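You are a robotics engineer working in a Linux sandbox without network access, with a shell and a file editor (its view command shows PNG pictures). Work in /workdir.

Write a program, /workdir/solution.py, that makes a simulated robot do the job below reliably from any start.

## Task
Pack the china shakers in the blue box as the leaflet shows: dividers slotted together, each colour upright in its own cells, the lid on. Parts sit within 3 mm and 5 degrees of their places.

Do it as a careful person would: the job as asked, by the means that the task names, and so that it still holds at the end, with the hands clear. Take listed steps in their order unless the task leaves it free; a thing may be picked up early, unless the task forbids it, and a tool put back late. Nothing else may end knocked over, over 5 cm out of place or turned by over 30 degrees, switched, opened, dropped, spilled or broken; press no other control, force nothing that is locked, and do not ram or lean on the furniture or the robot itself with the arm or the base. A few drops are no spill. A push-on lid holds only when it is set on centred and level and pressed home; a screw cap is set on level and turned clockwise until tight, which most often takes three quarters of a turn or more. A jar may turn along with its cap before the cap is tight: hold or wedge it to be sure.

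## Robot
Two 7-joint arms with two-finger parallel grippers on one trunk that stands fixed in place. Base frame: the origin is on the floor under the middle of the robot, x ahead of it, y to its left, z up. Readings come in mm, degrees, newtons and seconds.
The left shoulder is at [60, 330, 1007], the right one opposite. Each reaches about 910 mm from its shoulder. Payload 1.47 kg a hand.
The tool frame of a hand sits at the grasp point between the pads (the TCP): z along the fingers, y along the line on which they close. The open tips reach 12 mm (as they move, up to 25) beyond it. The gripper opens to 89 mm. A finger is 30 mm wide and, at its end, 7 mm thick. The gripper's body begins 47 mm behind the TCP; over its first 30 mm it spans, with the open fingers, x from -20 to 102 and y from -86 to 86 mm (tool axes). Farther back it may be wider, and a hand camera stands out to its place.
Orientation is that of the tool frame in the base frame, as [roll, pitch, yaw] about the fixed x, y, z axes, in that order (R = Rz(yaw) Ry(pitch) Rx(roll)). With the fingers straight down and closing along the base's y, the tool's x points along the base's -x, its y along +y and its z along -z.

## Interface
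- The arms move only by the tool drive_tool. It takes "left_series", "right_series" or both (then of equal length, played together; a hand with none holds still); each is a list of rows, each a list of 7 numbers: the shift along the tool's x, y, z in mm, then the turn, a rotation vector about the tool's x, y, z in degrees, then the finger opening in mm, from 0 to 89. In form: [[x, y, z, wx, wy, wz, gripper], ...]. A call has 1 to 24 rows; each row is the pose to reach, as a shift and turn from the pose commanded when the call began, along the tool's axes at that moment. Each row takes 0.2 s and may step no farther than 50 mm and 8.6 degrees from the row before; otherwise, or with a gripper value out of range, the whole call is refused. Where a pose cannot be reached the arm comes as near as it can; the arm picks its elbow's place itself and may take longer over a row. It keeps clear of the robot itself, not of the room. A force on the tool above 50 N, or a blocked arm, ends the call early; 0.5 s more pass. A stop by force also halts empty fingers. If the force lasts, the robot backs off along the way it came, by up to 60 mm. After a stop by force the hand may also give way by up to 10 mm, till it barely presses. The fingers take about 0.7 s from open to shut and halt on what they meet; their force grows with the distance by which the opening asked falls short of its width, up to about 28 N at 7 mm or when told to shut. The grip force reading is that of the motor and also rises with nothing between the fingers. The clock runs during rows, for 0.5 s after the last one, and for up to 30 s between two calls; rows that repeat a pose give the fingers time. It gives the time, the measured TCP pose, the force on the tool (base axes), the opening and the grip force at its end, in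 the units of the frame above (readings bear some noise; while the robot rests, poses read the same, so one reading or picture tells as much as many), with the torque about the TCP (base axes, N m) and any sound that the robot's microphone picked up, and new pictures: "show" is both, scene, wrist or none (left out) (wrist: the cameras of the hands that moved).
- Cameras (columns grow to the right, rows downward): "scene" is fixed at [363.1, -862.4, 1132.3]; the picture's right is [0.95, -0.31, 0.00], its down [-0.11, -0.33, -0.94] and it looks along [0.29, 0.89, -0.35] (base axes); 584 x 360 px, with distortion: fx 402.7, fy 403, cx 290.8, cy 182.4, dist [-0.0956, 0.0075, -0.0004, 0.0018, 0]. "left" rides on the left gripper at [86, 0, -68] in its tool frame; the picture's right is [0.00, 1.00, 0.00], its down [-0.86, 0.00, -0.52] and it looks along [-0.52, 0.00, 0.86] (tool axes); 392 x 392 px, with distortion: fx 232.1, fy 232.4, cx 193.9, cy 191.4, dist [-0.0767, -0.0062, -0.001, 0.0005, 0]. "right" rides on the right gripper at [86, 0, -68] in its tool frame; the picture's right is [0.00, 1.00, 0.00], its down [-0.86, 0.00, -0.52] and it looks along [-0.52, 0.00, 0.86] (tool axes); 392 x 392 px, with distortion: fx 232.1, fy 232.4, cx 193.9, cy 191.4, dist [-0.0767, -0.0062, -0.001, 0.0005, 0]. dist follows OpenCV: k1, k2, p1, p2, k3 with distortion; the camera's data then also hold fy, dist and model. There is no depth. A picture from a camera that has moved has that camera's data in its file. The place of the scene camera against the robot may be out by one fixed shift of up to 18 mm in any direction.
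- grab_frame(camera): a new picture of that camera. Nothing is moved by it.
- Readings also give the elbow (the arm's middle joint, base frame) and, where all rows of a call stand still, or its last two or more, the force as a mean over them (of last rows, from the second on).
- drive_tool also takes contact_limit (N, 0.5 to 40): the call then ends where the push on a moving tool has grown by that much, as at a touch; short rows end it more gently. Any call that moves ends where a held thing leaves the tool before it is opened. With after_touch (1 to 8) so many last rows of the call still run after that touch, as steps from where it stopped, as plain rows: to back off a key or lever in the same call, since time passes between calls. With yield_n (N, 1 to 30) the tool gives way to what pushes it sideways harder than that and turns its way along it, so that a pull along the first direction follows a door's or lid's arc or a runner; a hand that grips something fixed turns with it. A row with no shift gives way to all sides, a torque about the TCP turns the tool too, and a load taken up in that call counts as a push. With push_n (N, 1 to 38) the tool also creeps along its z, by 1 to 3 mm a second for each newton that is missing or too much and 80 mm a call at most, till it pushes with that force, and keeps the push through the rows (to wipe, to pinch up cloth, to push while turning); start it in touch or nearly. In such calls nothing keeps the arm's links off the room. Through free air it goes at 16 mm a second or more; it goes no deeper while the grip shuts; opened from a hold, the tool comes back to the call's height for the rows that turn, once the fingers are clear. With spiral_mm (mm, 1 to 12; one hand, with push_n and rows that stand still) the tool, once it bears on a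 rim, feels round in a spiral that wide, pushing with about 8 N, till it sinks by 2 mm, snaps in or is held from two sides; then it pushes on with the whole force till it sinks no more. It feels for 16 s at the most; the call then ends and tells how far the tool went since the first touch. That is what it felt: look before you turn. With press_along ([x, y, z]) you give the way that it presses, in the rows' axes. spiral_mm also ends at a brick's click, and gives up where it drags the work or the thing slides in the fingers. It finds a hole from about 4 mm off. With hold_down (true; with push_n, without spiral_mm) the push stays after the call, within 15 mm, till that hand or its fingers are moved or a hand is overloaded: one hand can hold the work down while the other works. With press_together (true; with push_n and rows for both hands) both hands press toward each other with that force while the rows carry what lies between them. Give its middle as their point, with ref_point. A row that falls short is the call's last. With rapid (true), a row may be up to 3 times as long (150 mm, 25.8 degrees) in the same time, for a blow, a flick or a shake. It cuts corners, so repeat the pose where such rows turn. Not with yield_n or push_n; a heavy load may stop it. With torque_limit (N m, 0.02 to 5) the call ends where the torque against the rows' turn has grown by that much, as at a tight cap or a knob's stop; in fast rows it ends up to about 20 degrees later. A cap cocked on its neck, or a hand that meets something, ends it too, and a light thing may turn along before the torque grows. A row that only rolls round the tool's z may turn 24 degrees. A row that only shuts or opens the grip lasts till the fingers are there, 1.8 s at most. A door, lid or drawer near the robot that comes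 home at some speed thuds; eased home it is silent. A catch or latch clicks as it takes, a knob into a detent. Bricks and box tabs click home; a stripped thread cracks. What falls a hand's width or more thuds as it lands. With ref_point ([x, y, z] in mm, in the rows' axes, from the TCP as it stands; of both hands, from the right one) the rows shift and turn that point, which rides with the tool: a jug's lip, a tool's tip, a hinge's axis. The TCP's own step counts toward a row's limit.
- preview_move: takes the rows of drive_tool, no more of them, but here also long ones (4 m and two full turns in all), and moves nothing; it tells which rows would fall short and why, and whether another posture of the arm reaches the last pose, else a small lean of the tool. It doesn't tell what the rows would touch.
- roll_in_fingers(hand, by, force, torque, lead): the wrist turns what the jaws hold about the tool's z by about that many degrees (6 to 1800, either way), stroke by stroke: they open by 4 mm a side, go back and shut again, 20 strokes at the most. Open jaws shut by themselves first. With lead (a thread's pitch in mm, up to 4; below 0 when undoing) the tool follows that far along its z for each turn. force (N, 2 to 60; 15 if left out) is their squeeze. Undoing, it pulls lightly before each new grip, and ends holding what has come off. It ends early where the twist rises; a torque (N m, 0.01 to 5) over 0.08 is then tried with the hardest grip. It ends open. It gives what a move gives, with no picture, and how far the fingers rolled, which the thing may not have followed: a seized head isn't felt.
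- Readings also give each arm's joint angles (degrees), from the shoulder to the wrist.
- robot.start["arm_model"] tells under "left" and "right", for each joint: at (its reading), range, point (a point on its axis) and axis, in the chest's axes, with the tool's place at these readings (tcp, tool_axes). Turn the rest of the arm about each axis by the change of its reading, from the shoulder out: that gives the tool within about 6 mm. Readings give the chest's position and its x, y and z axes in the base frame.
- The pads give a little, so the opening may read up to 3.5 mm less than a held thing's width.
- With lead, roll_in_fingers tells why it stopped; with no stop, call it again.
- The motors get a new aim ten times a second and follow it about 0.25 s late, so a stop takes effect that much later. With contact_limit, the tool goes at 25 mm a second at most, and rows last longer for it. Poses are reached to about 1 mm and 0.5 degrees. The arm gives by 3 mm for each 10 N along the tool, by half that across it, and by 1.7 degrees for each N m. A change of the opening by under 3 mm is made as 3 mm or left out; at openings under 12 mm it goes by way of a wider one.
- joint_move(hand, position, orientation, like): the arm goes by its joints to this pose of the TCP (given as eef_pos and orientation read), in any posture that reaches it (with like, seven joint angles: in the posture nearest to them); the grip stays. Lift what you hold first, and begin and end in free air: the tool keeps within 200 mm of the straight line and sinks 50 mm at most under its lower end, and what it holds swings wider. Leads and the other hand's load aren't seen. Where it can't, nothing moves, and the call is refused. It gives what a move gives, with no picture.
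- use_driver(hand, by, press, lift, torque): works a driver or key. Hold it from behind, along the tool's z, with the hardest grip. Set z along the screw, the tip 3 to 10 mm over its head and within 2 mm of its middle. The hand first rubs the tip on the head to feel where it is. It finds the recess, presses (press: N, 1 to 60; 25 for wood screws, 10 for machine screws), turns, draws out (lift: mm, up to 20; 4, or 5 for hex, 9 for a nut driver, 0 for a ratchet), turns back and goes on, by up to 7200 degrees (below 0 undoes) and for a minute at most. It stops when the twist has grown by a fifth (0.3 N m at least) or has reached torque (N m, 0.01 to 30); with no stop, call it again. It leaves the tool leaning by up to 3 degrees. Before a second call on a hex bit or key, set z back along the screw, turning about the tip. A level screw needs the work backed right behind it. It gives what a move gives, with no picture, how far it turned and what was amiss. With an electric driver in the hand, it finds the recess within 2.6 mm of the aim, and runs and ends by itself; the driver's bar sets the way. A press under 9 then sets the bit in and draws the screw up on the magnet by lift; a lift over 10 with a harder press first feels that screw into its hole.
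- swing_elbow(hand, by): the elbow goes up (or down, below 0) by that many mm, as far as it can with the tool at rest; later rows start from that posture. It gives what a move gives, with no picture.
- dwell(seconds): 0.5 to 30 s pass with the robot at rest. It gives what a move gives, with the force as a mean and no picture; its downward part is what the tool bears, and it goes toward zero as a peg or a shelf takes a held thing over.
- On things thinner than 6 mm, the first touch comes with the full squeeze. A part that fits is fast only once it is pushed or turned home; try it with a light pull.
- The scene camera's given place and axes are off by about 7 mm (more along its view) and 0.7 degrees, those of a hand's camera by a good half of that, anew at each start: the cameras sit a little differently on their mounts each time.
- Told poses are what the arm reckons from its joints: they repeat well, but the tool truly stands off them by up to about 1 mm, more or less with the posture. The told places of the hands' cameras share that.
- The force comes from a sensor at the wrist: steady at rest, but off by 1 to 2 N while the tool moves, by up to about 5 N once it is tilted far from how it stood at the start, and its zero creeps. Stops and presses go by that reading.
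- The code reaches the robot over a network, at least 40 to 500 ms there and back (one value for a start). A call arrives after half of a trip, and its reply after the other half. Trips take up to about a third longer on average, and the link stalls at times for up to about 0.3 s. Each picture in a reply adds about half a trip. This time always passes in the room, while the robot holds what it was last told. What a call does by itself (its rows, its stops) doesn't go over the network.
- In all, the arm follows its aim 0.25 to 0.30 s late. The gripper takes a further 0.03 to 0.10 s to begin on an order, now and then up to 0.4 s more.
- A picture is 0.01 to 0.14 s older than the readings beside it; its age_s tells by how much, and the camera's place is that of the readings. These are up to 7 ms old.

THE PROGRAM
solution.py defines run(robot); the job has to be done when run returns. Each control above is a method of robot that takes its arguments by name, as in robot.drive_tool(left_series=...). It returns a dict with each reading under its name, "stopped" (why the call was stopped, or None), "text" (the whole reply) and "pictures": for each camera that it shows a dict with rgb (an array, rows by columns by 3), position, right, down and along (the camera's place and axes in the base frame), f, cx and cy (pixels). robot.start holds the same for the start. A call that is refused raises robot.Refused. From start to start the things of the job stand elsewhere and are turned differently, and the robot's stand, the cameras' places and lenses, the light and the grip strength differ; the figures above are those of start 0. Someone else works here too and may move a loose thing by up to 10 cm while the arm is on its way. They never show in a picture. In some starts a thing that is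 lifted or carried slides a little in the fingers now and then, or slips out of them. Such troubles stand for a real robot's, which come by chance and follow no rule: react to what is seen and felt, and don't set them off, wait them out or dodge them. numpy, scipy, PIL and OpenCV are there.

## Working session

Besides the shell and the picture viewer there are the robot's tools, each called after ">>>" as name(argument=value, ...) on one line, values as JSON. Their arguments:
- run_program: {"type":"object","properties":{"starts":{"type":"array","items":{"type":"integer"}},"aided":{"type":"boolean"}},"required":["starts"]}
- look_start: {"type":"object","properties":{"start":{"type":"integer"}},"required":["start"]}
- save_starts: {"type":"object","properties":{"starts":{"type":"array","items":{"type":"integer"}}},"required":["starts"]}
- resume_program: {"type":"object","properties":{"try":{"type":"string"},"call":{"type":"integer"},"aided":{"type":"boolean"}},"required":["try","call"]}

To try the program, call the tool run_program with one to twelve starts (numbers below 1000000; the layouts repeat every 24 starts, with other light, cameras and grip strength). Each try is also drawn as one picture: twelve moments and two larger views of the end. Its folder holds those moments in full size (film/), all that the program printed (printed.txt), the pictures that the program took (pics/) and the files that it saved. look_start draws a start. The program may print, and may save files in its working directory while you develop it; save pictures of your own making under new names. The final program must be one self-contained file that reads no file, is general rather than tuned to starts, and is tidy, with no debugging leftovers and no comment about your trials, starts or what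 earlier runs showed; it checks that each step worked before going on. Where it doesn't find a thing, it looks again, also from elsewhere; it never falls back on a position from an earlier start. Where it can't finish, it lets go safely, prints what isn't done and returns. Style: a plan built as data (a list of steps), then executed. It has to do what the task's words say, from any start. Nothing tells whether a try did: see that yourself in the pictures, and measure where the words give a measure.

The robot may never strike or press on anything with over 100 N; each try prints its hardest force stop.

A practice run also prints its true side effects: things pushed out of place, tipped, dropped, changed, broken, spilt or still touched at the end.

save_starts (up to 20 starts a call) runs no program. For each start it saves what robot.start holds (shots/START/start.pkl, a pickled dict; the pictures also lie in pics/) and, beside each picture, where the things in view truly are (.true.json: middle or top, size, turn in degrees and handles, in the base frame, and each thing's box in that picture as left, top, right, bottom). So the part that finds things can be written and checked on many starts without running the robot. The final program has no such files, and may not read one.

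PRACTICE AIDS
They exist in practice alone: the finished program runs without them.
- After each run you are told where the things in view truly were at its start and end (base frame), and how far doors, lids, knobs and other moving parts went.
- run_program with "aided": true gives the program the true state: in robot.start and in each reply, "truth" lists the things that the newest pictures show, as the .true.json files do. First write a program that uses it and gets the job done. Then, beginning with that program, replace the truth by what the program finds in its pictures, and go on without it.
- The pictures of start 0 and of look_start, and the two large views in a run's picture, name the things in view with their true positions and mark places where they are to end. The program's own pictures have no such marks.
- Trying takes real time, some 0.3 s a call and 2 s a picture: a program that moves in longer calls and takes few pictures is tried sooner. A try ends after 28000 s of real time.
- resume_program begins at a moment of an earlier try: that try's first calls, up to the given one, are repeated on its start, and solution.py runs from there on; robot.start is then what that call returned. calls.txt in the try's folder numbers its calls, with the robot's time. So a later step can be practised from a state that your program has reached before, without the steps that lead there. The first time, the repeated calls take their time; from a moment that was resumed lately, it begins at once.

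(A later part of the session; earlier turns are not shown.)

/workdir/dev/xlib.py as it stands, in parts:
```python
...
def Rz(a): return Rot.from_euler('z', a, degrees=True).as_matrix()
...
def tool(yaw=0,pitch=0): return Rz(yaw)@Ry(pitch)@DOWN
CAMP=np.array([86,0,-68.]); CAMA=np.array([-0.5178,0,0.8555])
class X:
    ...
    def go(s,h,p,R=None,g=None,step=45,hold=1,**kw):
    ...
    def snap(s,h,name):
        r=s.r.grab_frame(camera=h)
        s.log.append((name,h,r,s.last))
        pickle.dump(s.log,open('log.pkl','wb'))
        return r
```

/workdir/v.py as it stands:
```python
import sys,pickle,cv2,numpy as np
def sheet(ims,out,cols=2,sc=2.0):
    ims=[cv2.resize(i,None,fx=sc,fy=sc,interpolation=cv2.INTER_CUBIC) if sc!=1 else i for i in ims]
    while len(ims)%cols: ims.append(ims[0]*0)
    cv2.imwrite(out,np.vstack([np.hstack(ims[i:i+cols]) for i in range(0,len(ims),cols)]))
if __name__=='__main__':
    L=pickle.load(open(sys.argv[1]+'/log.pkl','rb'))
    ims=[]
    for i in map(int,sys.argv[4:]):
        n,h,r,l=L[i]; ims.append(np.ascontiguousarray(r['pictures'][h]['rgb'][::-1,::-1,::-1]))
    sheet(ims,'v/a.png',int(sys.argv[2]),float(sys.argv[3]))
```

View /workdir/v/a.png

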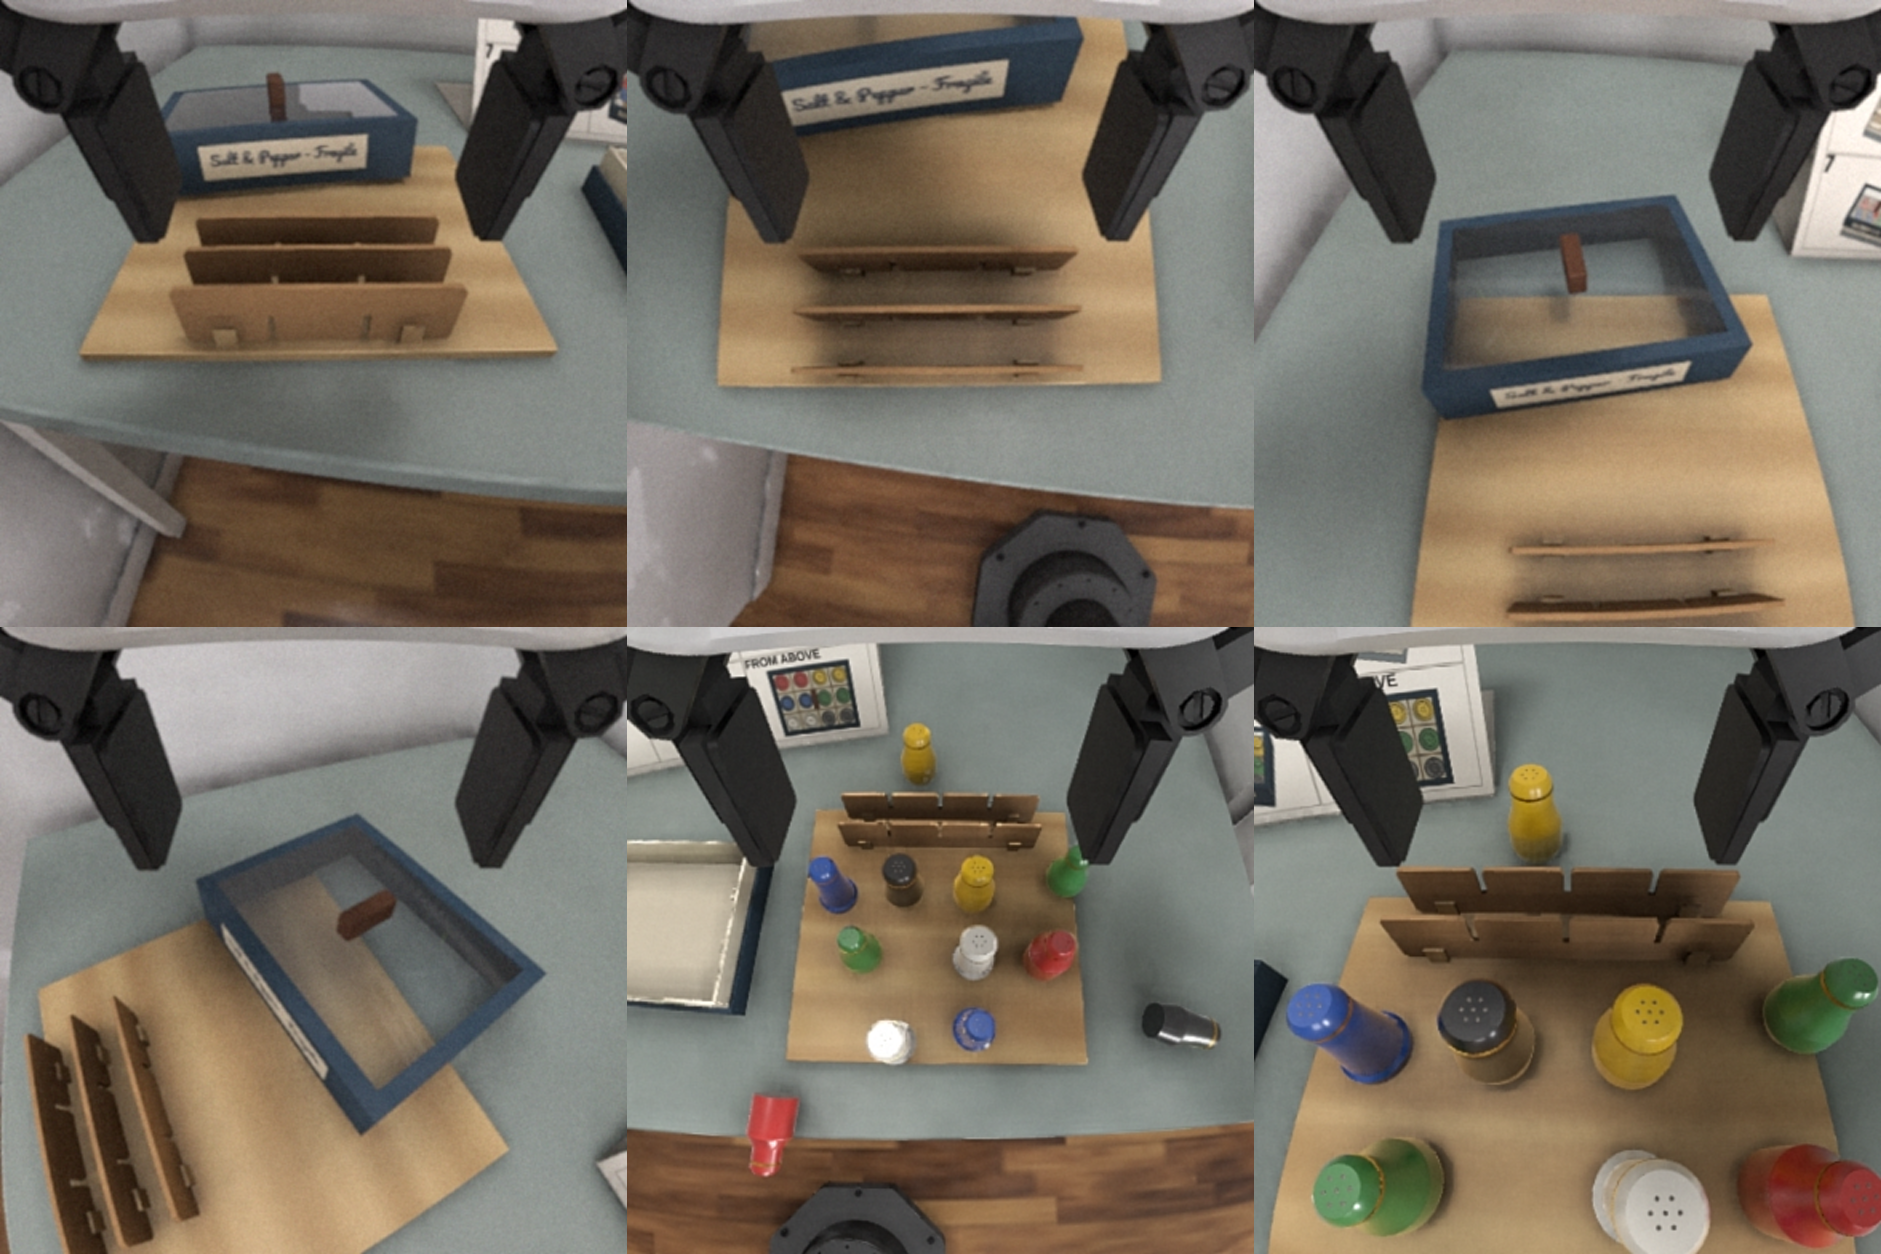

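```bash
cd /workdir; cat >> dev/xlib.py <<'E'
SH={'left':np.array([60,330,1007.]),'right':np.array([60,-330,1007.])}
def like(h,p,R):
    d=np.array(p)-SH[h]; az=np.degrees(np.arctan2(d[1],d[0])); s=-1 if h=='left' else 1
    yaw=np.degrees(np.arctan2(R[1,0],R[0,0])); j7=(az-yaw+180)%360-180
    return [s*az,10,0,95,0,75,s*j7]
def jm(x,h,p,R):
    t=time.time()
    x.last=x.r.joint_move(hand=h,position=[float(v) for v in p],orientation=[float(v) for v in Rot.from_matrix(R).as_euler('xyz',degrees=True)],like=[float(v) for v in like(h,p,R)])
    x.cmd[h]=(np.array(p,float),R)
    print('jm',h,x.last['t'],x.last[h+'_eef_pos'],x.last[h+'_joint angles'],time.time()-t)
def lean(az,a): return Rot.from_rotvec(np.array([np.sin(np.radians(az)),-np.cos(np.radians(az)),0])*a,degrees=True).as_matrix()
def aimR(x,h,pt,dist,R,**kw): return x.go(h,np.array(pt)-R@(CAMP+dist*CAMA),R,**kw)
E
cat > dev/x1.py <<'E'
def run(robot):
    x=X(robot)
    jm(x,'right',[520,-380,1020],tool(180))
    h='left'
    jm(x,h,[520,330,1020],tool(180))
    x.go(h,[685,100,900],tool(160)); x.snap(h,'box')
    x.go(h,[700,63,860],tool(176)); x.snap(h,'box')
    x.go(h,[685,-10,820],lean(-30,20)@tool(90)); x.snap(h,'boxend')
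    x.go(h,[685,63,880],tool(176))
    aimR(x,h,[690,-33,772],130,lean(-90,30)@tool(86)); x.snap(h,'boxend')
    x.go(h,[685,63,900],tool(176))
    aimR(x,h,[685,160,772],130,lean(90,10)@tool(266)); x.snap(h,'boxend')
    x.go(h,[685,63,900],tool(176))
    for pt,d in (([930,80,850],330),([890,0,790],160),([880,130,790],160),([930,90,860],170),([980,90,930],200)):
        aimR(x,h,pt,d,lean(0,80)@tool(180)); x.snap(h,'leaf')
    x.go(h,[600,300,980],tool(180))
    x.go(h,[600,400,900],tool(90))
    aimR(x,h,[554,385,768],130,lean(8,25)@tool(8)); x.snap(h,'short')
    x.go(h,[600,400,900],tool(90))
    aimR(x,h,[584,340,760],130,tool(98)); x.snap(h,'short')
    x.go(h,[500,400,1000],tool(180))
    h='right'
    x.go(h,[700,-220,900],tool(180))
    x.go(h,[770,-220,830],lean(0,20)@tool(180)); x.snap(h,'long')
    aimR(x,h,[803,-222,770],150,lean(0,60)@tool(180)); x.snap(h,'long')
    aimR(x,h,[803,-222,770],220,lean(0,60)@tool(180)); x.snap(h,'long')
    x.go(h,[700,-220,900],tool(180))
    x.go(h,[760,-220,900],lean(0,20)@tool(180))
    x.go(h,[780,-220,900],lean(0,20)@tool(180))
    x.go(h,[790,-220,900],lean(0,20)@tool(180))
    x.go(h,[800,-220,900],lean(0,20)@tool(180))
    x.go(h,[810,-220,900],lean(0,20)@tool(180))
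    x.go(h,[820,-220,900],lean(0,20)@tool(180))
E
cat dev/xlib.py dev/x1.py > solution.py
```

```text
(no output)
```

>>> run_program(starts=[0], aided=true)

```text
start 0: the program ran to its end; ended at 78 s after 47 calls; force stops 0; side effects: none; picture: runs/005_start0/film.png
truly, at the start (base frame, mm): blue shaker box middle [685.0, 63.0, 763.0], turned 86.0 degrees; long divider middle [770.0, -221.0, 768.0], turned -91.0 degrees; long divider middle [803.0, -222.0, 768.0], turned -91.0 degrees; short divider middle [554.0, 385.0, 768.0], turned -82.0 degrees; short divider middle [584.0, 389.0, 768.0], turned -82.0 degrees; short divider middle [614.0, 393.0, 768.0], turned -82.0 degrees; red china shaker middle [647.0, -318.0, 779.0], turned -91.0 degrees; red china shaker middle [499.0, -78.0, 759.0], turned 84.0 degrees; yellow china shaker middle [712.0, -253.0, 779.0], turned -91.0 degrees; yellow china shaker middle [868.0, -199.0, 771.0], turned -88.0 degrees; blue china shaker middle [584.0, -250.0, 779.0], turned -91.0 degrees; blue china shaker middle [715.0, -121.0, 779.0], turned -91.0 degrees; green china shaker middle [652.0, -150.0, 779.0], turned 161.0 degrees; green china shaker middle [726.0, -344.0, 779.0], turned -169.0 degrees; white china shaker middle [574.0, -180.0, 779.0], turned 158.0 degrees; white china shaker middle [648.0, -252.0, 779.0], turned -91.0 degrees
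truly, at the end (base frame, mm): blue shaker box middle [757.0, 183.0, 763.0], turned 87.0 degrees; long divider middle [770.0, -221.0, 768.0], turned -91.0 degrees; long divider middle [803.0, -222.0, 768.0], turned -91.0 degrees; short divider middle [552.0, 411.0, 768.0], turned -83.0 degrees; short divider middle [581.0, 414.0, 768.0], turned -83.0 degrees; short divider middle [611.0, 418.0, 768.0], turned -83.0 degrees; red china shaker middle [647.0, -318.0, 779.0], turned -91.0 degrees; red china shaker middle [499.0, -78.0, 759.0], turned 84.0 degrees; yellow china shaker middle [711.0, -252.0, 779.0], turned -92.0 degrees; yellow china shaker middle [868.0, -199.0, 771.0], turned -88.0 degrees; blue china shaker middle [584.0, -250.0, 779.0], turned -91.0 degrees; blue china shaker middle [715.0, -121.0, 779.0], turned -91.0 degrees; green china shaker middle [652.0, -150.0, 779.0], turned 161.0 degrees; green china shaker middle [726.0, -344.0, 779.0], turned -169.0 degrees; white china shaker middle [574.0, -180.0, 779.0], turned 158.0 degrees; white china shaker middle [642.0, -254.0, 779.0], turned -75.0 degrees
 [-179.8, -0.4, -0.2]
left_ft_force: [-0.1, -0.2, 0.0]
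left_wrist_torque: [0.03, -0.01, 0.0]
left_finger_gap: 88.9
left_grasp_force: 0.0
left_joint angles: [-24.1, -6.3, 14.4, 118.7, 1.5, 67.0, -10.5]
left_elbow: [81.8, 326.1, 1304.0]
right_eef_pos: [748.0, -220.2, 801.6]
right_orientation: [-179.0, -59.9, -0.8]
right_ft_force: [0.7, 1.9, 11.2]
right_wrist_torque: [0.24, 0.7, -0.17]
right_finger_gap: 88.9
right_grasp_force: 0.0
right_joint angles: [38.0, 55.4, -33.0, 110.9, 0.5, -37.1, 31.6]
right_elbow: [287.0, -188.9, 1137.0]
right joints allow a turn about the tool's z of: [290.0, -310.0]
chest position: [-0.2, 0.1, 1007.0]
chest axes: [[1.0, 0.0, 0.0002], [0.0, 1.0, -0.0001], [-0.0002, 0.0001, 1.0]]
right t 68.7 err [-1.6 -1.2 -8.8] 0.16 stop None F [0.7, 0.7, 1.3] gap 88.9 J [44.9, 46.0, -38.4, 122.4, -0.8, -37.7, 31.3] real 1.4
t: 68.7
left_eef_pos: [499.3, 400.2, 997.8]
left_orientation: [-179.8, -0.4, -0.2]
left_ft_force: [0.0, 0.0, 0.1]
left_wrist_torque: [-0.01, 0.01, 0.0]
left_finger_gap: 88.9
left_grasp_force: 0.1
left_joint angles: [-24.1, -6.3, 14.4, 118.7, 1.5, 67.0, -10.5]
left_elbow: [81.8, 326.1, 1304.0]
right_eef_pos: [711.3, -223.2, 845.5]
right_orientation: [179.7, -60.0, 0.3]
right_ft_force: [0.7, 0.7, 1.3]
right_wrist_torque: [-0.03, 0.2, -0.08]
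right_finger_gap: 88.9
right_grasp_force: 0.1
right_joint angles: [44.9, 46.0, -38.4, 122.4, -0.8, -37.7, 31.3]
right_elbow: [252.1, -184.1, 1180.9]
right joints allow a turn about the tool's z of: [300.0, -310.0]
chest position: [-0.0, 0.0, 1007.0]
chest axes: [[1.0, 0.0, 0.0], [0.0, 1.0, 0.0], [0.0, 0.0, 1.0]]
right t 71.5 err [0.  0.8 0.4] 0.33 stop None F [0.1, 0.0, 0.2] gap 88.9 J [7.7, 39.1, 3.3, 72.7, -2.4, 68.0, 11.0] real 1.7
right t 73.0 err [-0.6  0.  -0.1] 0.41 stop None F [0.0, 0.3, -0.1] gap 88.9 J [9.2, 36.9, 0.8, 83.0, -6.5, 40.6, 14.1] real 0.9
right t 74.1 err [-0.2 -0.1  0.6] 0.46 stop None F [0.3, 0.5, 0.3] gap 88.9 J [8.8, 41.3, 0.9, 75.5, -6.2, 43.6, 13.3] real 0.7
right t 75.2 err [-0.4  0.1  0.6] 0.46 stop None F [-0.2, 0.4, 0.3] gap 88.9 J [8.8, 43.6, 1.0, 71.7, -6.0, 45.1, 13.0] real 0.8
right t 76.2 err [-0.6 -0.1 -0.5] 0.46 stop None F [0.0, 0.2, 0.0] gap 88.9 J [8.7, 46.2, 1.0, 67.3, -5.9, 46.8, 12.6] real 0.6
right t 77.3 err [-0.1  0.3  0. ] 0.46 stop None F [-0.4, 0.2, 0.3] gap 88.9 J [8.6, 49.1, 1.0, 62.3, -5.7, 49.0, 12.3] real 0.7
right t 78.4 err [-0.4  0.  -0.3] 0.46 stop None F [-0.2, 0.7, 0.4] gap 88.9 J [8.5, 52.2, 1.1, 56.9, -5.6, 51.3, 11.9] real 0.7
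```

```bash
cd /workdir; grep -E '^(left t|right t|jm)' runs/005_start0/printed.txt | cut -c1-170 | head -32; python3 - <<'E'
import pickle
L=pickle.load(open('runs/005_start0/log.pkl','rb'))
for i,(n,h,r,l) in enumerate(L):
    print(i,n,l['t'],l[h+'_eef_pos'],[ (t['centre'],t['yaw']) for t in r['truth'] if 'box' in t['name']],sorted(set(t['name'] for t in r['truth'])))
E
python3 v.py runs/005_start0 3 1.6 1 3 4 5 6 7 8 9 10
```

```text
jm right 3.4 [520.3, -380.4, 1020.3] [-1.9, -2.9, -4.2, 111.3, -0.2, 71.6, -6.1] 2.4696195125579834
jm left 7.1 [519.9, 329.9, 1019.6] [2.6, -3.5, -2.6, 112.2, 0.0, 71.3, 0.0] 2.543811798095703
left t 9.5 err [ 0.5 -0.3  0. ] 0.14 stop None F [0.1, -0.1, 0.4] gap 88.9 J [16.4, 44.0, 6.3, 64.6, -4.5, 71.6, 2.4] real 1.8
left t 11.2 err [-0.1 -0.  -0.1] 0.3 stop None F [-0.1, -0.2, -0.1] gap 88.9 J [20.8, 54.2, 3.5, 53.4, -2.8, 72.6, 19.6] real 1.1
left t 14.5 err [0.  0.5 0. ] 0.1 stop None F [0.1, 0.3, -1.0] gap 88.9 J [12.4, 46.1, 20.6, 84.4, -23.7, 33.2, -47.8] real 2.5
left t 17.8 err [ 0.2 -0.4  0.6] 0.1 stop None F [-0.2, 0.0, -0.3] gap 88.9 J [20.3, 48.7, 5.0, 59.7, -3.9, 71.7, 20.9] real 1.9
left t 21.1 err [0.3 0.6 0.2] 0.16 stop None F [-0.4, 0.1, -2.3] gap 88.9 J [-3.9, 59.0, 37.5, 73.4, -3.9, 44.9, -76.2] real 2.1
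left t 24.6 err [-0.3  0.2 -0.9] 0.32 stop None F [-0.1, -0.2, -0.5] gap 88.9 J [20.6, 48.2, 4.8, 57.4, -3.9, 74.7, 20.9] real 2.2
left t 27.9 err [-0.1  0.1  0.4] 0.22 stop None F [0.2, -0.4, 0.7] gap 88.9 J [30.6, 49.9, -15.9, 70.5, 2.8, 64.0, 104.8] real 2.3
left t 31.4 err [0.  0.2 0.5] 0.1 stop None F [0.0, -0.1, 0.0] gap 88.9 J [20.5, 48.0, 4.8, 57.6, -3.6, 74.5, 20.6] real 2.1
left t 34.7 err [-0.5 -0.5  0.6] 0.29 stop None F [0.8, -1.0, -1.2] gap 88.9 J [81.0, 85.1, -91.0, 110.6, -23.4, -30.7, 105.8] real 2.0
left t 36.8 err [ 1.  -1.5 11.4] 2.93 stop None F [3.5, 2.4, 17.4] gap 88.9 J [61.2, 99.4, -82.3, 68.4, -9.1, -9.2, 102.9] real 1.7
left t 38.5 err [-3.1 -6.3 -4.8] 1.72 stop None F [2.4, -4.7, 3.9] gap 88.9 J [62.9, 110.1, -88.2, 88.1, -0.6, -26.6, 108.6] real 2.7
left t 40.2 err [-4.5  6.2 -4.7] 3.7 stop None F [1.0, -0.8, -1.3] gap 88.9 J [57.0, 103.5, -92.0, 77.8, -1.7, -21.1, 103.4] real 1.8
left t 42.1 err [-1.  0.  0.] 0.21 stop None F [1.1, -0.7, -1.2] gap 88.9 J [49.2, 80.6, -76.9, 67.3, -20.7, -15.9, 94.3] real 1.1
left t 46.0 err [-0.1  1.3 -2.3] 0.3 stop None F [0.2, -0.5, 0.2] gap 88.9 J [-11.2, 13.4, 15.9, 99.1, -3.9, 67.7, 5.8] real 2.3
left t 50.1 err [ 0.1  1.4 -1.8] 0.32 stop None F [0.1, -0.3, -0.1] gap 88.9 J [-26.1, 19.1, 20.7, 105.4, -7.9, 56.9, -91.9] real 2.7
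left t 53.1 err [ 0.6  0.7 -1.9] 0.28 stop None F [0.4, 0.0, 0.1] gap 88.9 J [-31.3, 13.1, 18.4, 140.9, -43.0, 2.1, -143.8] real 1.9
left t 56.6 err [-0.1  0.4 -2. ] 0.54 stop None F [-0.1, -0.1, -0.1] gap 88.9 J [-28.4, 19.0, 23.4, 106.1, -9.1, 56.2, -91.2] real 2.0
left t 58.1 err [ 0.   0.4 -2.1] 0.32 stop None F [-0.1, -0.2, 0.1] gap 88.9 J [-23.0, 24.5, 20.8, 116.0, -12.9, 41.4, -76.1] real 0.9
left t 61.4 err [-1.2  0.6 -1.9] 0.55 stop None F [-0.1, -0.2, 0.0] gap 88.9 J [-24.1, -6.4, 14.4, 118.8, 1.6, 67.0, -10.5] real 2.2
right t 63.6 err [0.  0.6 0.2] 0.22 stop None F [0.4, -0.1, 0.5] gap 88.9 J [6.4, 39.5, 5.0, 72.1, -3.4, 68.7, 11.4] real 1.5
right t 65.2 err [-0.5  0.3  0.4] 0.31 stop None F [0.3, 0.1, 0.1] gap 88.9 J [8.3, 44.4, 1.6, 82.3, -8.1, 33.7, 15.0] real 1.2
right t 67.3 err [1.4 1.8 8.7] 0.51 stop None F [0.7, 1.9, 11.2] gap 88.9 J [38.0, 55.4, -33.0, 110.9, 0.5, -37.1, 31.6] real 1.9
right t 68.7 err [-1.6 -1.2 -8.8] 0.16 stop None F [0.7, 0.7, 1.3] gap 88.9 J [44.9, 46.0, -38.4, 122.4, -0.8, -37.7, 31.3] real 1.4
right t 71.5 err [0.  0.8 0.4] 0.33 stop None F [0.1, 0.0, 0.2] gap 88.9 J [7.7, 39.1, 3.3, 72.7, -2.4, 68.0, 11.0] real 1.7
right t 73.0 err [-0.6  0.  -0.1] 0.41 stop None F [0.0, 0.3, -0.1] gap 88.9 J [9.2, 36.9, 0.8, 83.0, -6.5, 40.6, 14.1] real 0.9
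right t 74.1 err [-0.2 -0.1  0.6] 0.46 stop None F [0.3, 0.5, 0.3] gap 88.9 J [8.8, 41.3, 0.9, 75.5, -6.2, 43.6, 13.3] real 0.7
right t 75.2 err [-0.4  0.1  0.6] 0.46 stop None F [-0.2, 0.4, 0.3] gap 88.9 J [8.8, 43.6, 1.0, 71.7, -6.0, 45.1, 13.0] real 0.8
right t 76.2 err [-0.6 -0.1 -0.5] 0.46 stop None F [0.0, 0.2, 0.0] gap 88.9 J [8.7, 46.2, 1.0, 67.3, -5.9, 46.8, 12.6] real 0.6
right t 77.3 err [-0.1  0.3  0. ] 0.46 stop None F [-0.4, 0.2, 0.3] gap 88.9 J [8.6, 49.1, 1.0, 62.3, -5.7, 49.0, 12.3] real 0.7
right t 78.4 err [-0.4  0.  -0.3] 0.46 stop None F [-0.2, 0.7, 0.4] gap 88.9 J [8.5, 52.2, 1.1, 56.9, -5.6, 51.3, 11.9] real 0.7
0 box 9.5 [685.5, 99.7, 900.0] [([685.0, 63.0, 763.0], 86.0)] ['blue china shaker', 'blue shaker box', 'green china shaker', 'long divider', 'red china shaker', 'short divider', 'white china shaker', 'yellow china shaker']
1 box 11.2 [699.9, 63.0, 859.9] [([685.0, 63.0, 763.0], 86.0)] ['blue china shaker', 'blue shaker box', 'green china shaker', 'long divider', 'red china shaker', 'short divider', 'white china shaker', 'yellow china shaker']
2 boxend 14.5 [685.0, -9.5, 820.0] [([773.0, 82.0, 763.0], 87.0)] ['blue china shaker', 'blue shaker box', 'green china shaker', 'long divider', 'red china shaker', 'short divider', 'white china shaker', 'yellow china shaker']
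3 boxend 21.1 [691.6, 5.4, 800.3] [([773.0, 82.0, 763.0], 87.0)] ['blue china shaker', 'blue shaker box', 'green china shaker', 'long divider', 'red china shaker', 'short divider', 'white china shaker', 'yellow china shaker']
4 boxend 27.9 [683.6, 134.2, 811.7] [([773.0, 82.0, 763.0], 87.0)] ['blue china shaker', 'blue shaker box', 'green china shaker', 'long divider', 'red china shaker', 'short divider', 'white china shaker', 'yellow china shaker']
5 leaf 34.7 [733.2, 79.5, 971.4] [([773.0, 82.0, 763.0], 87.0)] ['blue china shaker', 'blue shaker box', 'green china shaker', 'long divider', 'red china shaker', 'short divider', 'white china shaker', 'yellow china shaker']
6 leaf 36.8 [822.6, -1.5, 810.3] [([779.0, 77.0, 763.0], 88.0)] ['blue china shaker', 'blue shaker box', 'green china shaker', 'long divider', 'red china shaker', 'short divider', 'white china shaker', 'yellow china shaker']
7 leaf 38.5 [808.5, 123.7, 794.1] [([746.0, 184.0, 763.0], 87.0)] ['blue china shaker', 'blue shaker box', 'green china shaker', 'long divider', 'red china shaker', 'short divider', 'white china shaker', 'yellow china shaker']
8 leaf 40.2 [849.6, 96.2, 870.7] [([757.0, 183.0, 763.0], 87.0)] ['blue china shaker', 'blue shaker box', 'green china shaker', 'long divider', 'red china shaker', 'short divider', 'white china shaker', 'yellow china shaker']
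9 leaf 42.1 [880.5, 90.0, 965.2] [([757.0, 183.0, 763.0], 87.0)] ['blue china shaker', 'blue shaker box', 'green china shaker', 'long divider', 'red china shaker', 'short divider', 'white china shaker', 'yellow china shaker']
10 short 53.1 [553.3, 385.5, 813.2] [([757.0, 183.0, 763.0], 87.0)] ['blue china shaker', 'blue shaker box', 'green china shaker', 'long divider', 'red china shaker', 'short divider', 'white china shaker', 'yellow china shaker']
11 short 58.1 [581.4, 358.9, 801.1] [([757.0, 183.0, 763.0], 87.0)] ['blue china shaker', 'blue shaker box', 'green china shaker', 'long divider', 'red china shaker', 'short divider', 'white china shaker', 'yellow china shaker']
12 long 65.2 [769.5, -219.7, 830.4] [([757.0, 183.0, 763.0], 87.0)] ['blue china shaker', 'blue shaker box', 'green china shaker', 'long divider', 'red china shaker', 'short divider', 'white china shaker', 'yellow china shaker']
13 long 67.3 [748.0, -220.2, 801.6] [([757.0, 183.0, 763.0], 87.0)] ['blue china shaker', 'blue shaker box', 'green china shaker', 'long divider', 'red china shaker', 'short divider', 'white china shaker', 'yellow china shaker']
14 long 68.7 [711.3, -223.2, 845.5] [([757.0, 183.0, 763.0], 87.0)] ['blue china shaker', 'blue shaker box', 'green china shaker', 'long divider', 'red china shaker', 'short divider', 'white china shaker', 'yellow china shaker']
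```

View /workdir/v/a.png

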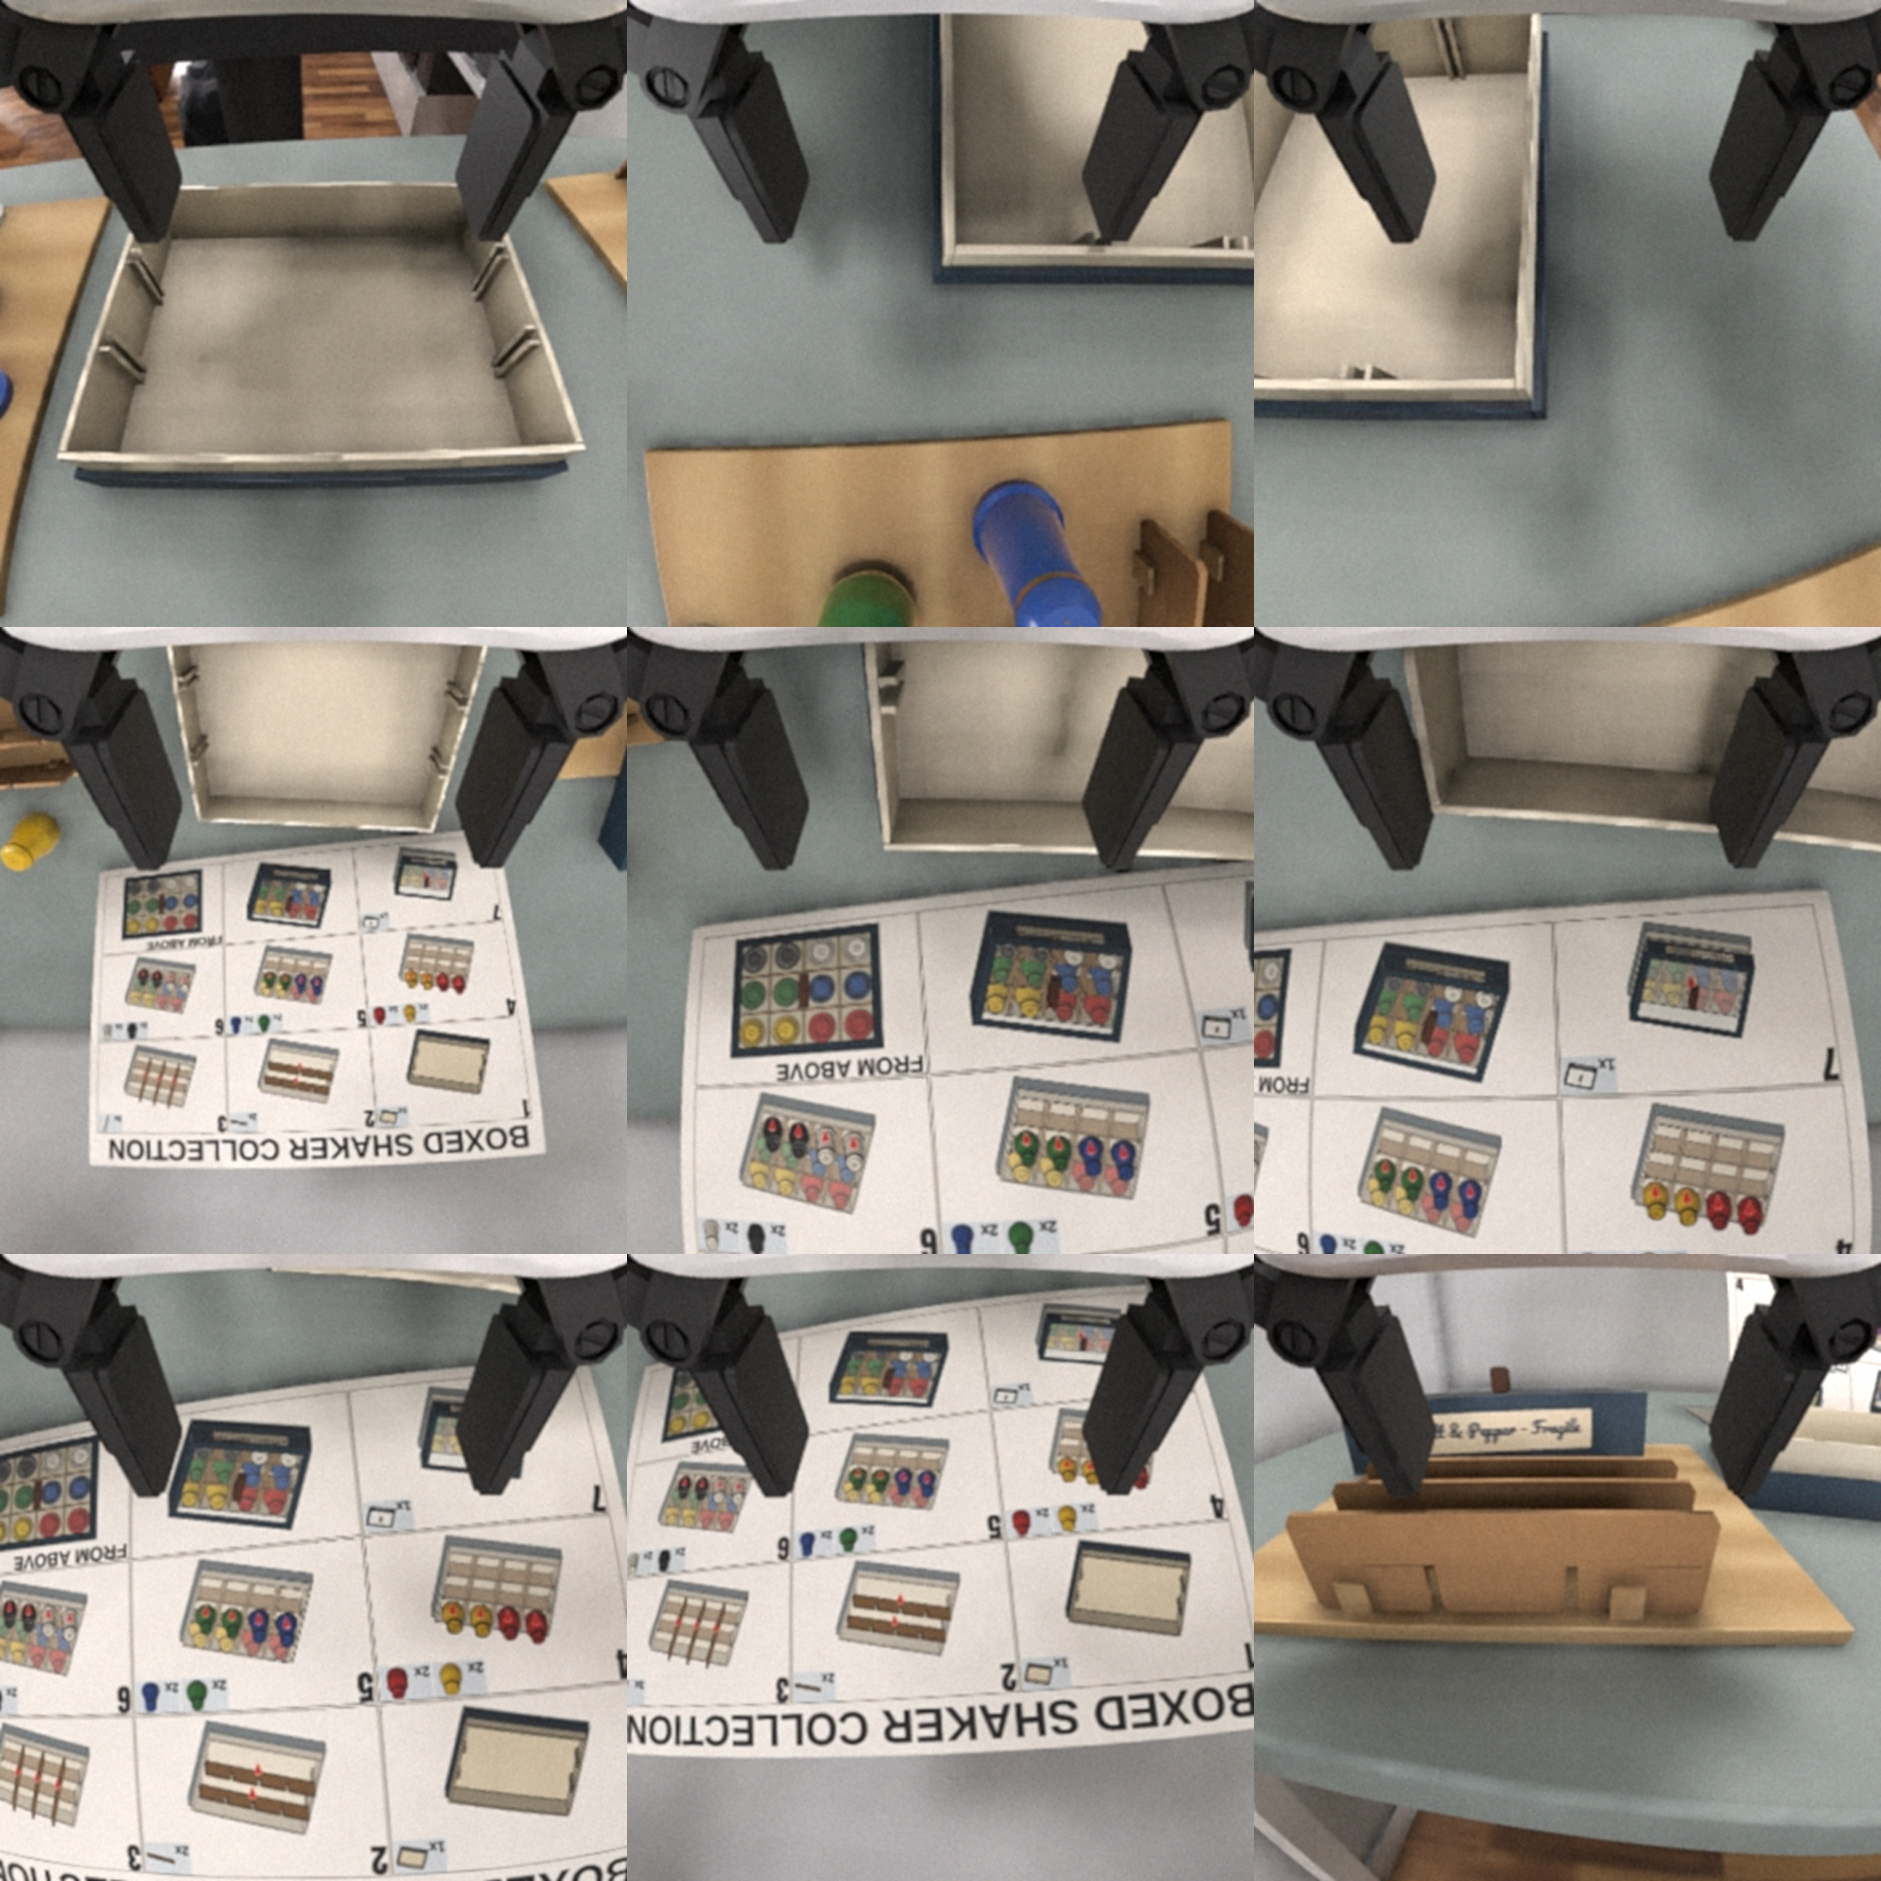

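```bash
cd /workdir; cat > dev/x1.py <<'E'
def run(robot):
    x=X(robot)
    def box():
        t=[t for t in x.log[-1][2]['truth'] if 'box' in t['name']][0]; return np.array(t['centre']),t['yaw']
    jm(x,'right',[520,-380,1020],tool(180))
    h='left'
    jm(x,h,[520,330,1020],tool(180))
    x.go(h,[630,100,900],tool(180)); x.snap(h,'box')
    x.go(h,[630,100,825],tool(180)); x.snap(h,'box')
    c,yaw=box()
    for a in (30,90,150,210,270):
        x.go(h,[c[0],c[1],880],lean(-20,10)@tool(a)); x.snap(h,'box')
    c,yaw=box()
    ya=(yaw+0)%180
    for a,off in ((ya+180,0),(ya,0)):
        x.go(h,[c[0],c[1],860],tool(a)); x.snap(h,'box')
        for lx,ly,z in ((10,24.5,825),(-50,24.5,825),(-50,-24.5,825),(20,0,825)):
            p=c+Rz(a)@[-lx,ly,0]; x.go(h,[p[0],p[1],z],tool(a)); x.snap(h,'end')
    x.go(h,[600,200,950],tool(180))
    # gripper seen from the other hand
    x.go(h,[560,130,1000],tool(180))
    x.go('right',[560,-200,1000],tool(270))
    R=lean(90,60)@tool(90)
    R=lean(90,-60+120)@tool(270)
    x.go('right',[560,-170,1000],lean(90,100)@tool(270)); x.snap('right','grip')
    x.go(h,[560,130,1000],tool(90)); x.snap('right','grip')
    for g in (60,40,25,12,0):
        x.go(h,[560,130,1000],tool(90),g=g,hold=4); x.snap('right','grip%d'%g); x.snap('left','own%d'%g)
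    x.go(h,[560,330,1000],tool(180),g=89)
E
cat dev/xlib.py dev/x1.py > solution.py
```

```text
(no output)
```

>>> run_program(starts=[13], aided=true)

```text
start 13: the program ran to its end; ended at 72 s after 59 calls; force stops 0; side effects: none; picture: runs/006_start13/film.png
truly, at the start (base frame, mm): blue shaker box middle [605.0, 97.0, 763.0], turned -98.0 degrees; long divider middle [752.0, -197.0, 768.0], turned -91.0 degrees; long divider middle [785.0, -197.0, 768.0], turned -91.0 degrees; short divider middle [553.0, 381.0, 768.0], turned -79.0 degrees; short divider middle [583.0, 387.0, 768.0], turned -79.0 degrees; short divider middle [612.0, 392.0, 768.0], turned -79.0 degrees; red china shaker middle [630.0, -295.0, 779.0], turned -91.0 degrees; red china shaker middle [819.0, -76.0, 771.0], turned 112.0 degrees; yellow china shaker middle [849.0, -258.0, 771.0], turned 122.0 degrees; yellow china shaker middle [631.0, -163.0, 779.0], turned -91.0 degrees; blue china shaker middle [566.0, -228.0, 779.0], turned -91.0 degrees; blue china shaker middle [696.0, -97.0, 779.0], turned -91.0 degrees; green china shaker middle [568.0, -97.0, 779.0], turned 66.0 degrees; green china shaker middle [694.0, -295.0, 779.0], turned -91.0 degrees; white china shaker middle [567.0, -162.0, 779.0], turned -91.0 degrees; white china shaker middle [671.0, -233.0, 779.0], turned 163.0 degrees
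truly, at the end (base frame, mm): blue shaker box middle [605.0, 97.0, 763.0], turned -98.0 degrees; long divider middle [752.0, -197.0, 768.0], turned -91.0 degrees; long divider middle [785.0, -197.0, 768.0], turned -91.0 degrees; short divider middle [553.0, 381.0, 768.0], turned -79.0 degrees; short divider middle [583.0, 387.0, 768.0], turned -79.0 degrees; short divider middle [612.0, 392.0, 768.0], turned -79.0 degrees; red china shaker middle [630.0, -295.0, 779.0], turned -91.0 degrees; red china shaker middle [819.0, -76.0, 771.0], turned 112.0 degrees; yellow china shaker middle [631.0, -163.0, 779.0], turned -91.0 degrees; blue china shaker middle [566.0, -228.0, 779.0], turned -91.0 degrees; blue china shaker middle [696.0, -97.0, 779.0], turned -91.0 degrees; green china shaker middle [568.0, -97.0, 779.0], turned 66.0 degrees; green china shaker middle [694.0, -295.0, 779.0], turned -91.0 degrees; white china shaker middle [567.0, -162.0, 779.0], turned -91.0 degrees; white china shaker middle [671.0, -233.0, 779.0], turned 163.0 degrees; black china shaker middle [695.0, -163.0, 779.0], turned -91.0 degrees
53.4, 102.0] real 0.7
left t 29.8 err [-0.2 -0.6  0.3] 0.22 stop None F [-0.2, 0.0, 0.1] gap 88.7 J [29.3, 39.6, -3.0, 84.6, 2.2, 55.7, 107.6] real 0.9
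left t 31.2 err [ 0.  -0.2  0.1] 0.32 stop None F [0.1, 0.1, 0.2] gap 88.7 J [31.2, 30.8, -3.1, 99.1, 1.9, 49.8, 109.2] real 0.9
left t 32.5 err [ 0.2 -0.  -0.2] 0.22 stop None F [0.0, 0.2, 0.1] gap 88.7 J [23.3, 31.5, -2.3, 98.1, 1.5, 50.2, 102.2] real 0.8
left t 38.1 err [ 0.2 -0.6  0.1] 0.14 stop None F [-0.1, 0.1, 0.4] gap 88.7 J [-0.7, 33.1, 29.5, 94.1, -18.6, 57.8, -63.1] real 3.2
left t 39.2 err [-0.  -0.   0.5] 0.22 stop None F [-0.1, 0.0, 0.1] gap 88.7 J [-0.4, 32.2, 29.2, 101.8, -19.7, 51.2, -60.3] real 0.7
left t 40.6 err [0.  0.3 0.1] 0.1 stop None F [-0.1, 0.0, 0.2] gap 88.7 J [-6.7, 29.5, 28.7, 105.8, -18.2, 49.3, -67.0] real 0.8
left t 42.0 err [-0.4  0.3 -0.7] 0.1 stop None F [-0.1, 0.0, 0.0] gap 88.7 J [-3.5, 38.0, 26.8, 92.0, -19.9, 54.9, -68.0] real 0.8
left t 43.3 err [-0.1 -0.2 -0.2] 0.0 stop None F [0.0, -0.2, 0.2] gap 88.7 J [2.4, 36.8, 27.8, 94.2, -20.2, 54.0, -60.5] real 0.7
left t 46.9 err [ 0.1 -0.2  0. ] 0.32 stop None F [-0.1, -0.1, 0.4] gap 88.7 J [2.8, 17.3, 12.4, 98.2, -4.1, 64.7, 16.3] real 2.2
left t 48.3 err [-0.1  0.2  0.4] 0.17 stop None F [0.0, 0.2, 0.0] gap 88.7 J [8.0, 12.4, 15.4, 96.5, -3.6, 71.4, 24.3] real 1.0
right t 51.5 err [ 0.1  0.  -0.1] 0.28 stop None F [-0.1, 0.0, -0.3] gap 88.7 J [-0.9, 8.4, 16.6, 101.7, -2.5, 70.6, -73.4] real 2.1
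right t 55.0 err [-0.3  0.2  0.4] 0.2 stop None F [0.3, 0.3, -0.6] gap 88.7 J [-21.0, 29.5, 10.8, 112.9, 84.2, 100.7, -141.0] real 2.4
left t 58.3 err [-0.4 -0.4 -0.3] 0.14 stop None F [-0.3, 0.1, 0.2] gap 88.7 J [1.3, 13.0, 23.1, 96.6, -5.3, 71.4, -64.5] real 2.3
left t 60.5 err [-0.3 -0.2 -0.2] 0.14 stop None F [-0.3, 0.1, 0.3] gap 59.8 J [1.3, 13.0, 23.1, 96.6, -5.3, 71.4, -64.5] real 1.3
left t 62.5 err [-0.3 -0.2 -0.2] 0.17 stop None F [-0.1, -0.1, 0.2] gap 40.1 J [1.3, 13.0, 23.1, 96.6, -5.3, 71.4, -64.5] real 1.2
left t 64.7 err [-0.3 -0.2 -0.2] 0.17 stop None F [-0.2, 0.1, 0.2] gap 24.8 J [1.3, 13.0, 23.1, 96.6, -5.3, 71.4, -64.5] real 1.2
left t 66.8 err [-0.3 -0.2 -0.2] 0.17 stop None F [-0.2, 0.0, 0.2] gap 11.9 J [1.3, 13.0, 23.1, 96.6, -5.3, 71.4, -64.5] real 1.2
left t 68.9 err [-0.3 -0.2 -0.2] 0.17 stop None F [-0.3, 0.2, 0.2] gap 0.0 J [1.3, 13.0, 23.1, 96.6, -5.3, 71.4, -64.5] real 1.4
left t 72.4 err [-0.2 -0.1  0.1] 0.17 stop None F [-0.1, -0.2, 0.2] gap 88.7 J [-7.8, 4.6, 8.1, 106.1, -0.6, 69.3, 0.3] real 2.2
```

```bash
cd /workdir; python3 - <<'E'
import pickle,cv2,numpy as np
from v import sheet
L=pickle.load(open('runs/006_start13/log.pkl','rb'))
S=set()
for i,(n,h,r,l) in enumerate(L):
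    print(i,n,h,l['left_eef_pos'],len(r['truth']),end=' | ')
    for t in r['truth']:
        if 'lid' in t['name'] or t['name'] not in ('long divider','short divider','blue shaker box') and 'china' not in t['name']: S.add(str(t))
print(S)
g=lambda i:np.ascontiguousarray(L[i][2]['pictures'][L[i][1]]['rgb'][::-1,::-1,::-1])
sheet([g(i) for i in (8,9,13,14)],'v/a.png',2,2.2)
sheet([g(i) for i in (17,18,23,27,24,28)],'v/b.png',3,1.5)
E
```

```text
0 box left [630.2, 99.8, 900.4] 16 | 1 box left [629.8, 99.5, 824.7] 16 | 2 box left [604.6, 97.1, 880.4] 16 | 3 box left [605.1, 96.7, 880.5] 16 | 4 box left [604.8, 96.9, 879.9] 16 | 5 box left [605.0, 97.1, 880.1] 16 | 6 box left [605.1, 96.9, 880.0] 16 | 7 box left [604.5, 97.3, 859.7] 16 | 8 end left [630.4, 103.6, 824.2] 16 | 9 end left [622.1, 43.5, 825.3] 16 | 10 end left [573.8, 50.7, 825.1] 16 | 11 end left [608.0, 116.8, 824.8] 16 | 12 box left [605.2, 96.4, 860.1] 16 | 13 end left [579.3, 90.5, 825.5] 16 | 14 end left [587.7, 150.2, 825.1] 16 | 15 end left [635.8, 143.4, 824.3] 16 | 16 end left [602.1, 77.0, 824.8] 16 | 17 grip right [559.8, 130.3, 1000.5] 16 | 18 grip right [559.6, 129.6, 999.7] 16 | 19 grip60 right [559.7, 129.8, 999.8] 16 | 20 own60 left [559.7, 129.8, 999.8] 16 | 21 grip40 right [559.7, 129.8, 999.8] 16 | 22 own40 left [559.7, 129.8, 999.8] 16 | 23 grip25 right [559.7, 129.8, 999.8] 16 | 24 own25 left [559.7, 129.8, 999.8] 16 | 25 grip12 right [559.7, 129.8, 999.8] 16 | 26 own12 left [559.7, 129.8, 999.8] 16 | 27 grip0 right [559.7, 129.8, 999.8] 16 | 28 own0 left [559.7, 129.8, 999.8] 16 | set()
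```

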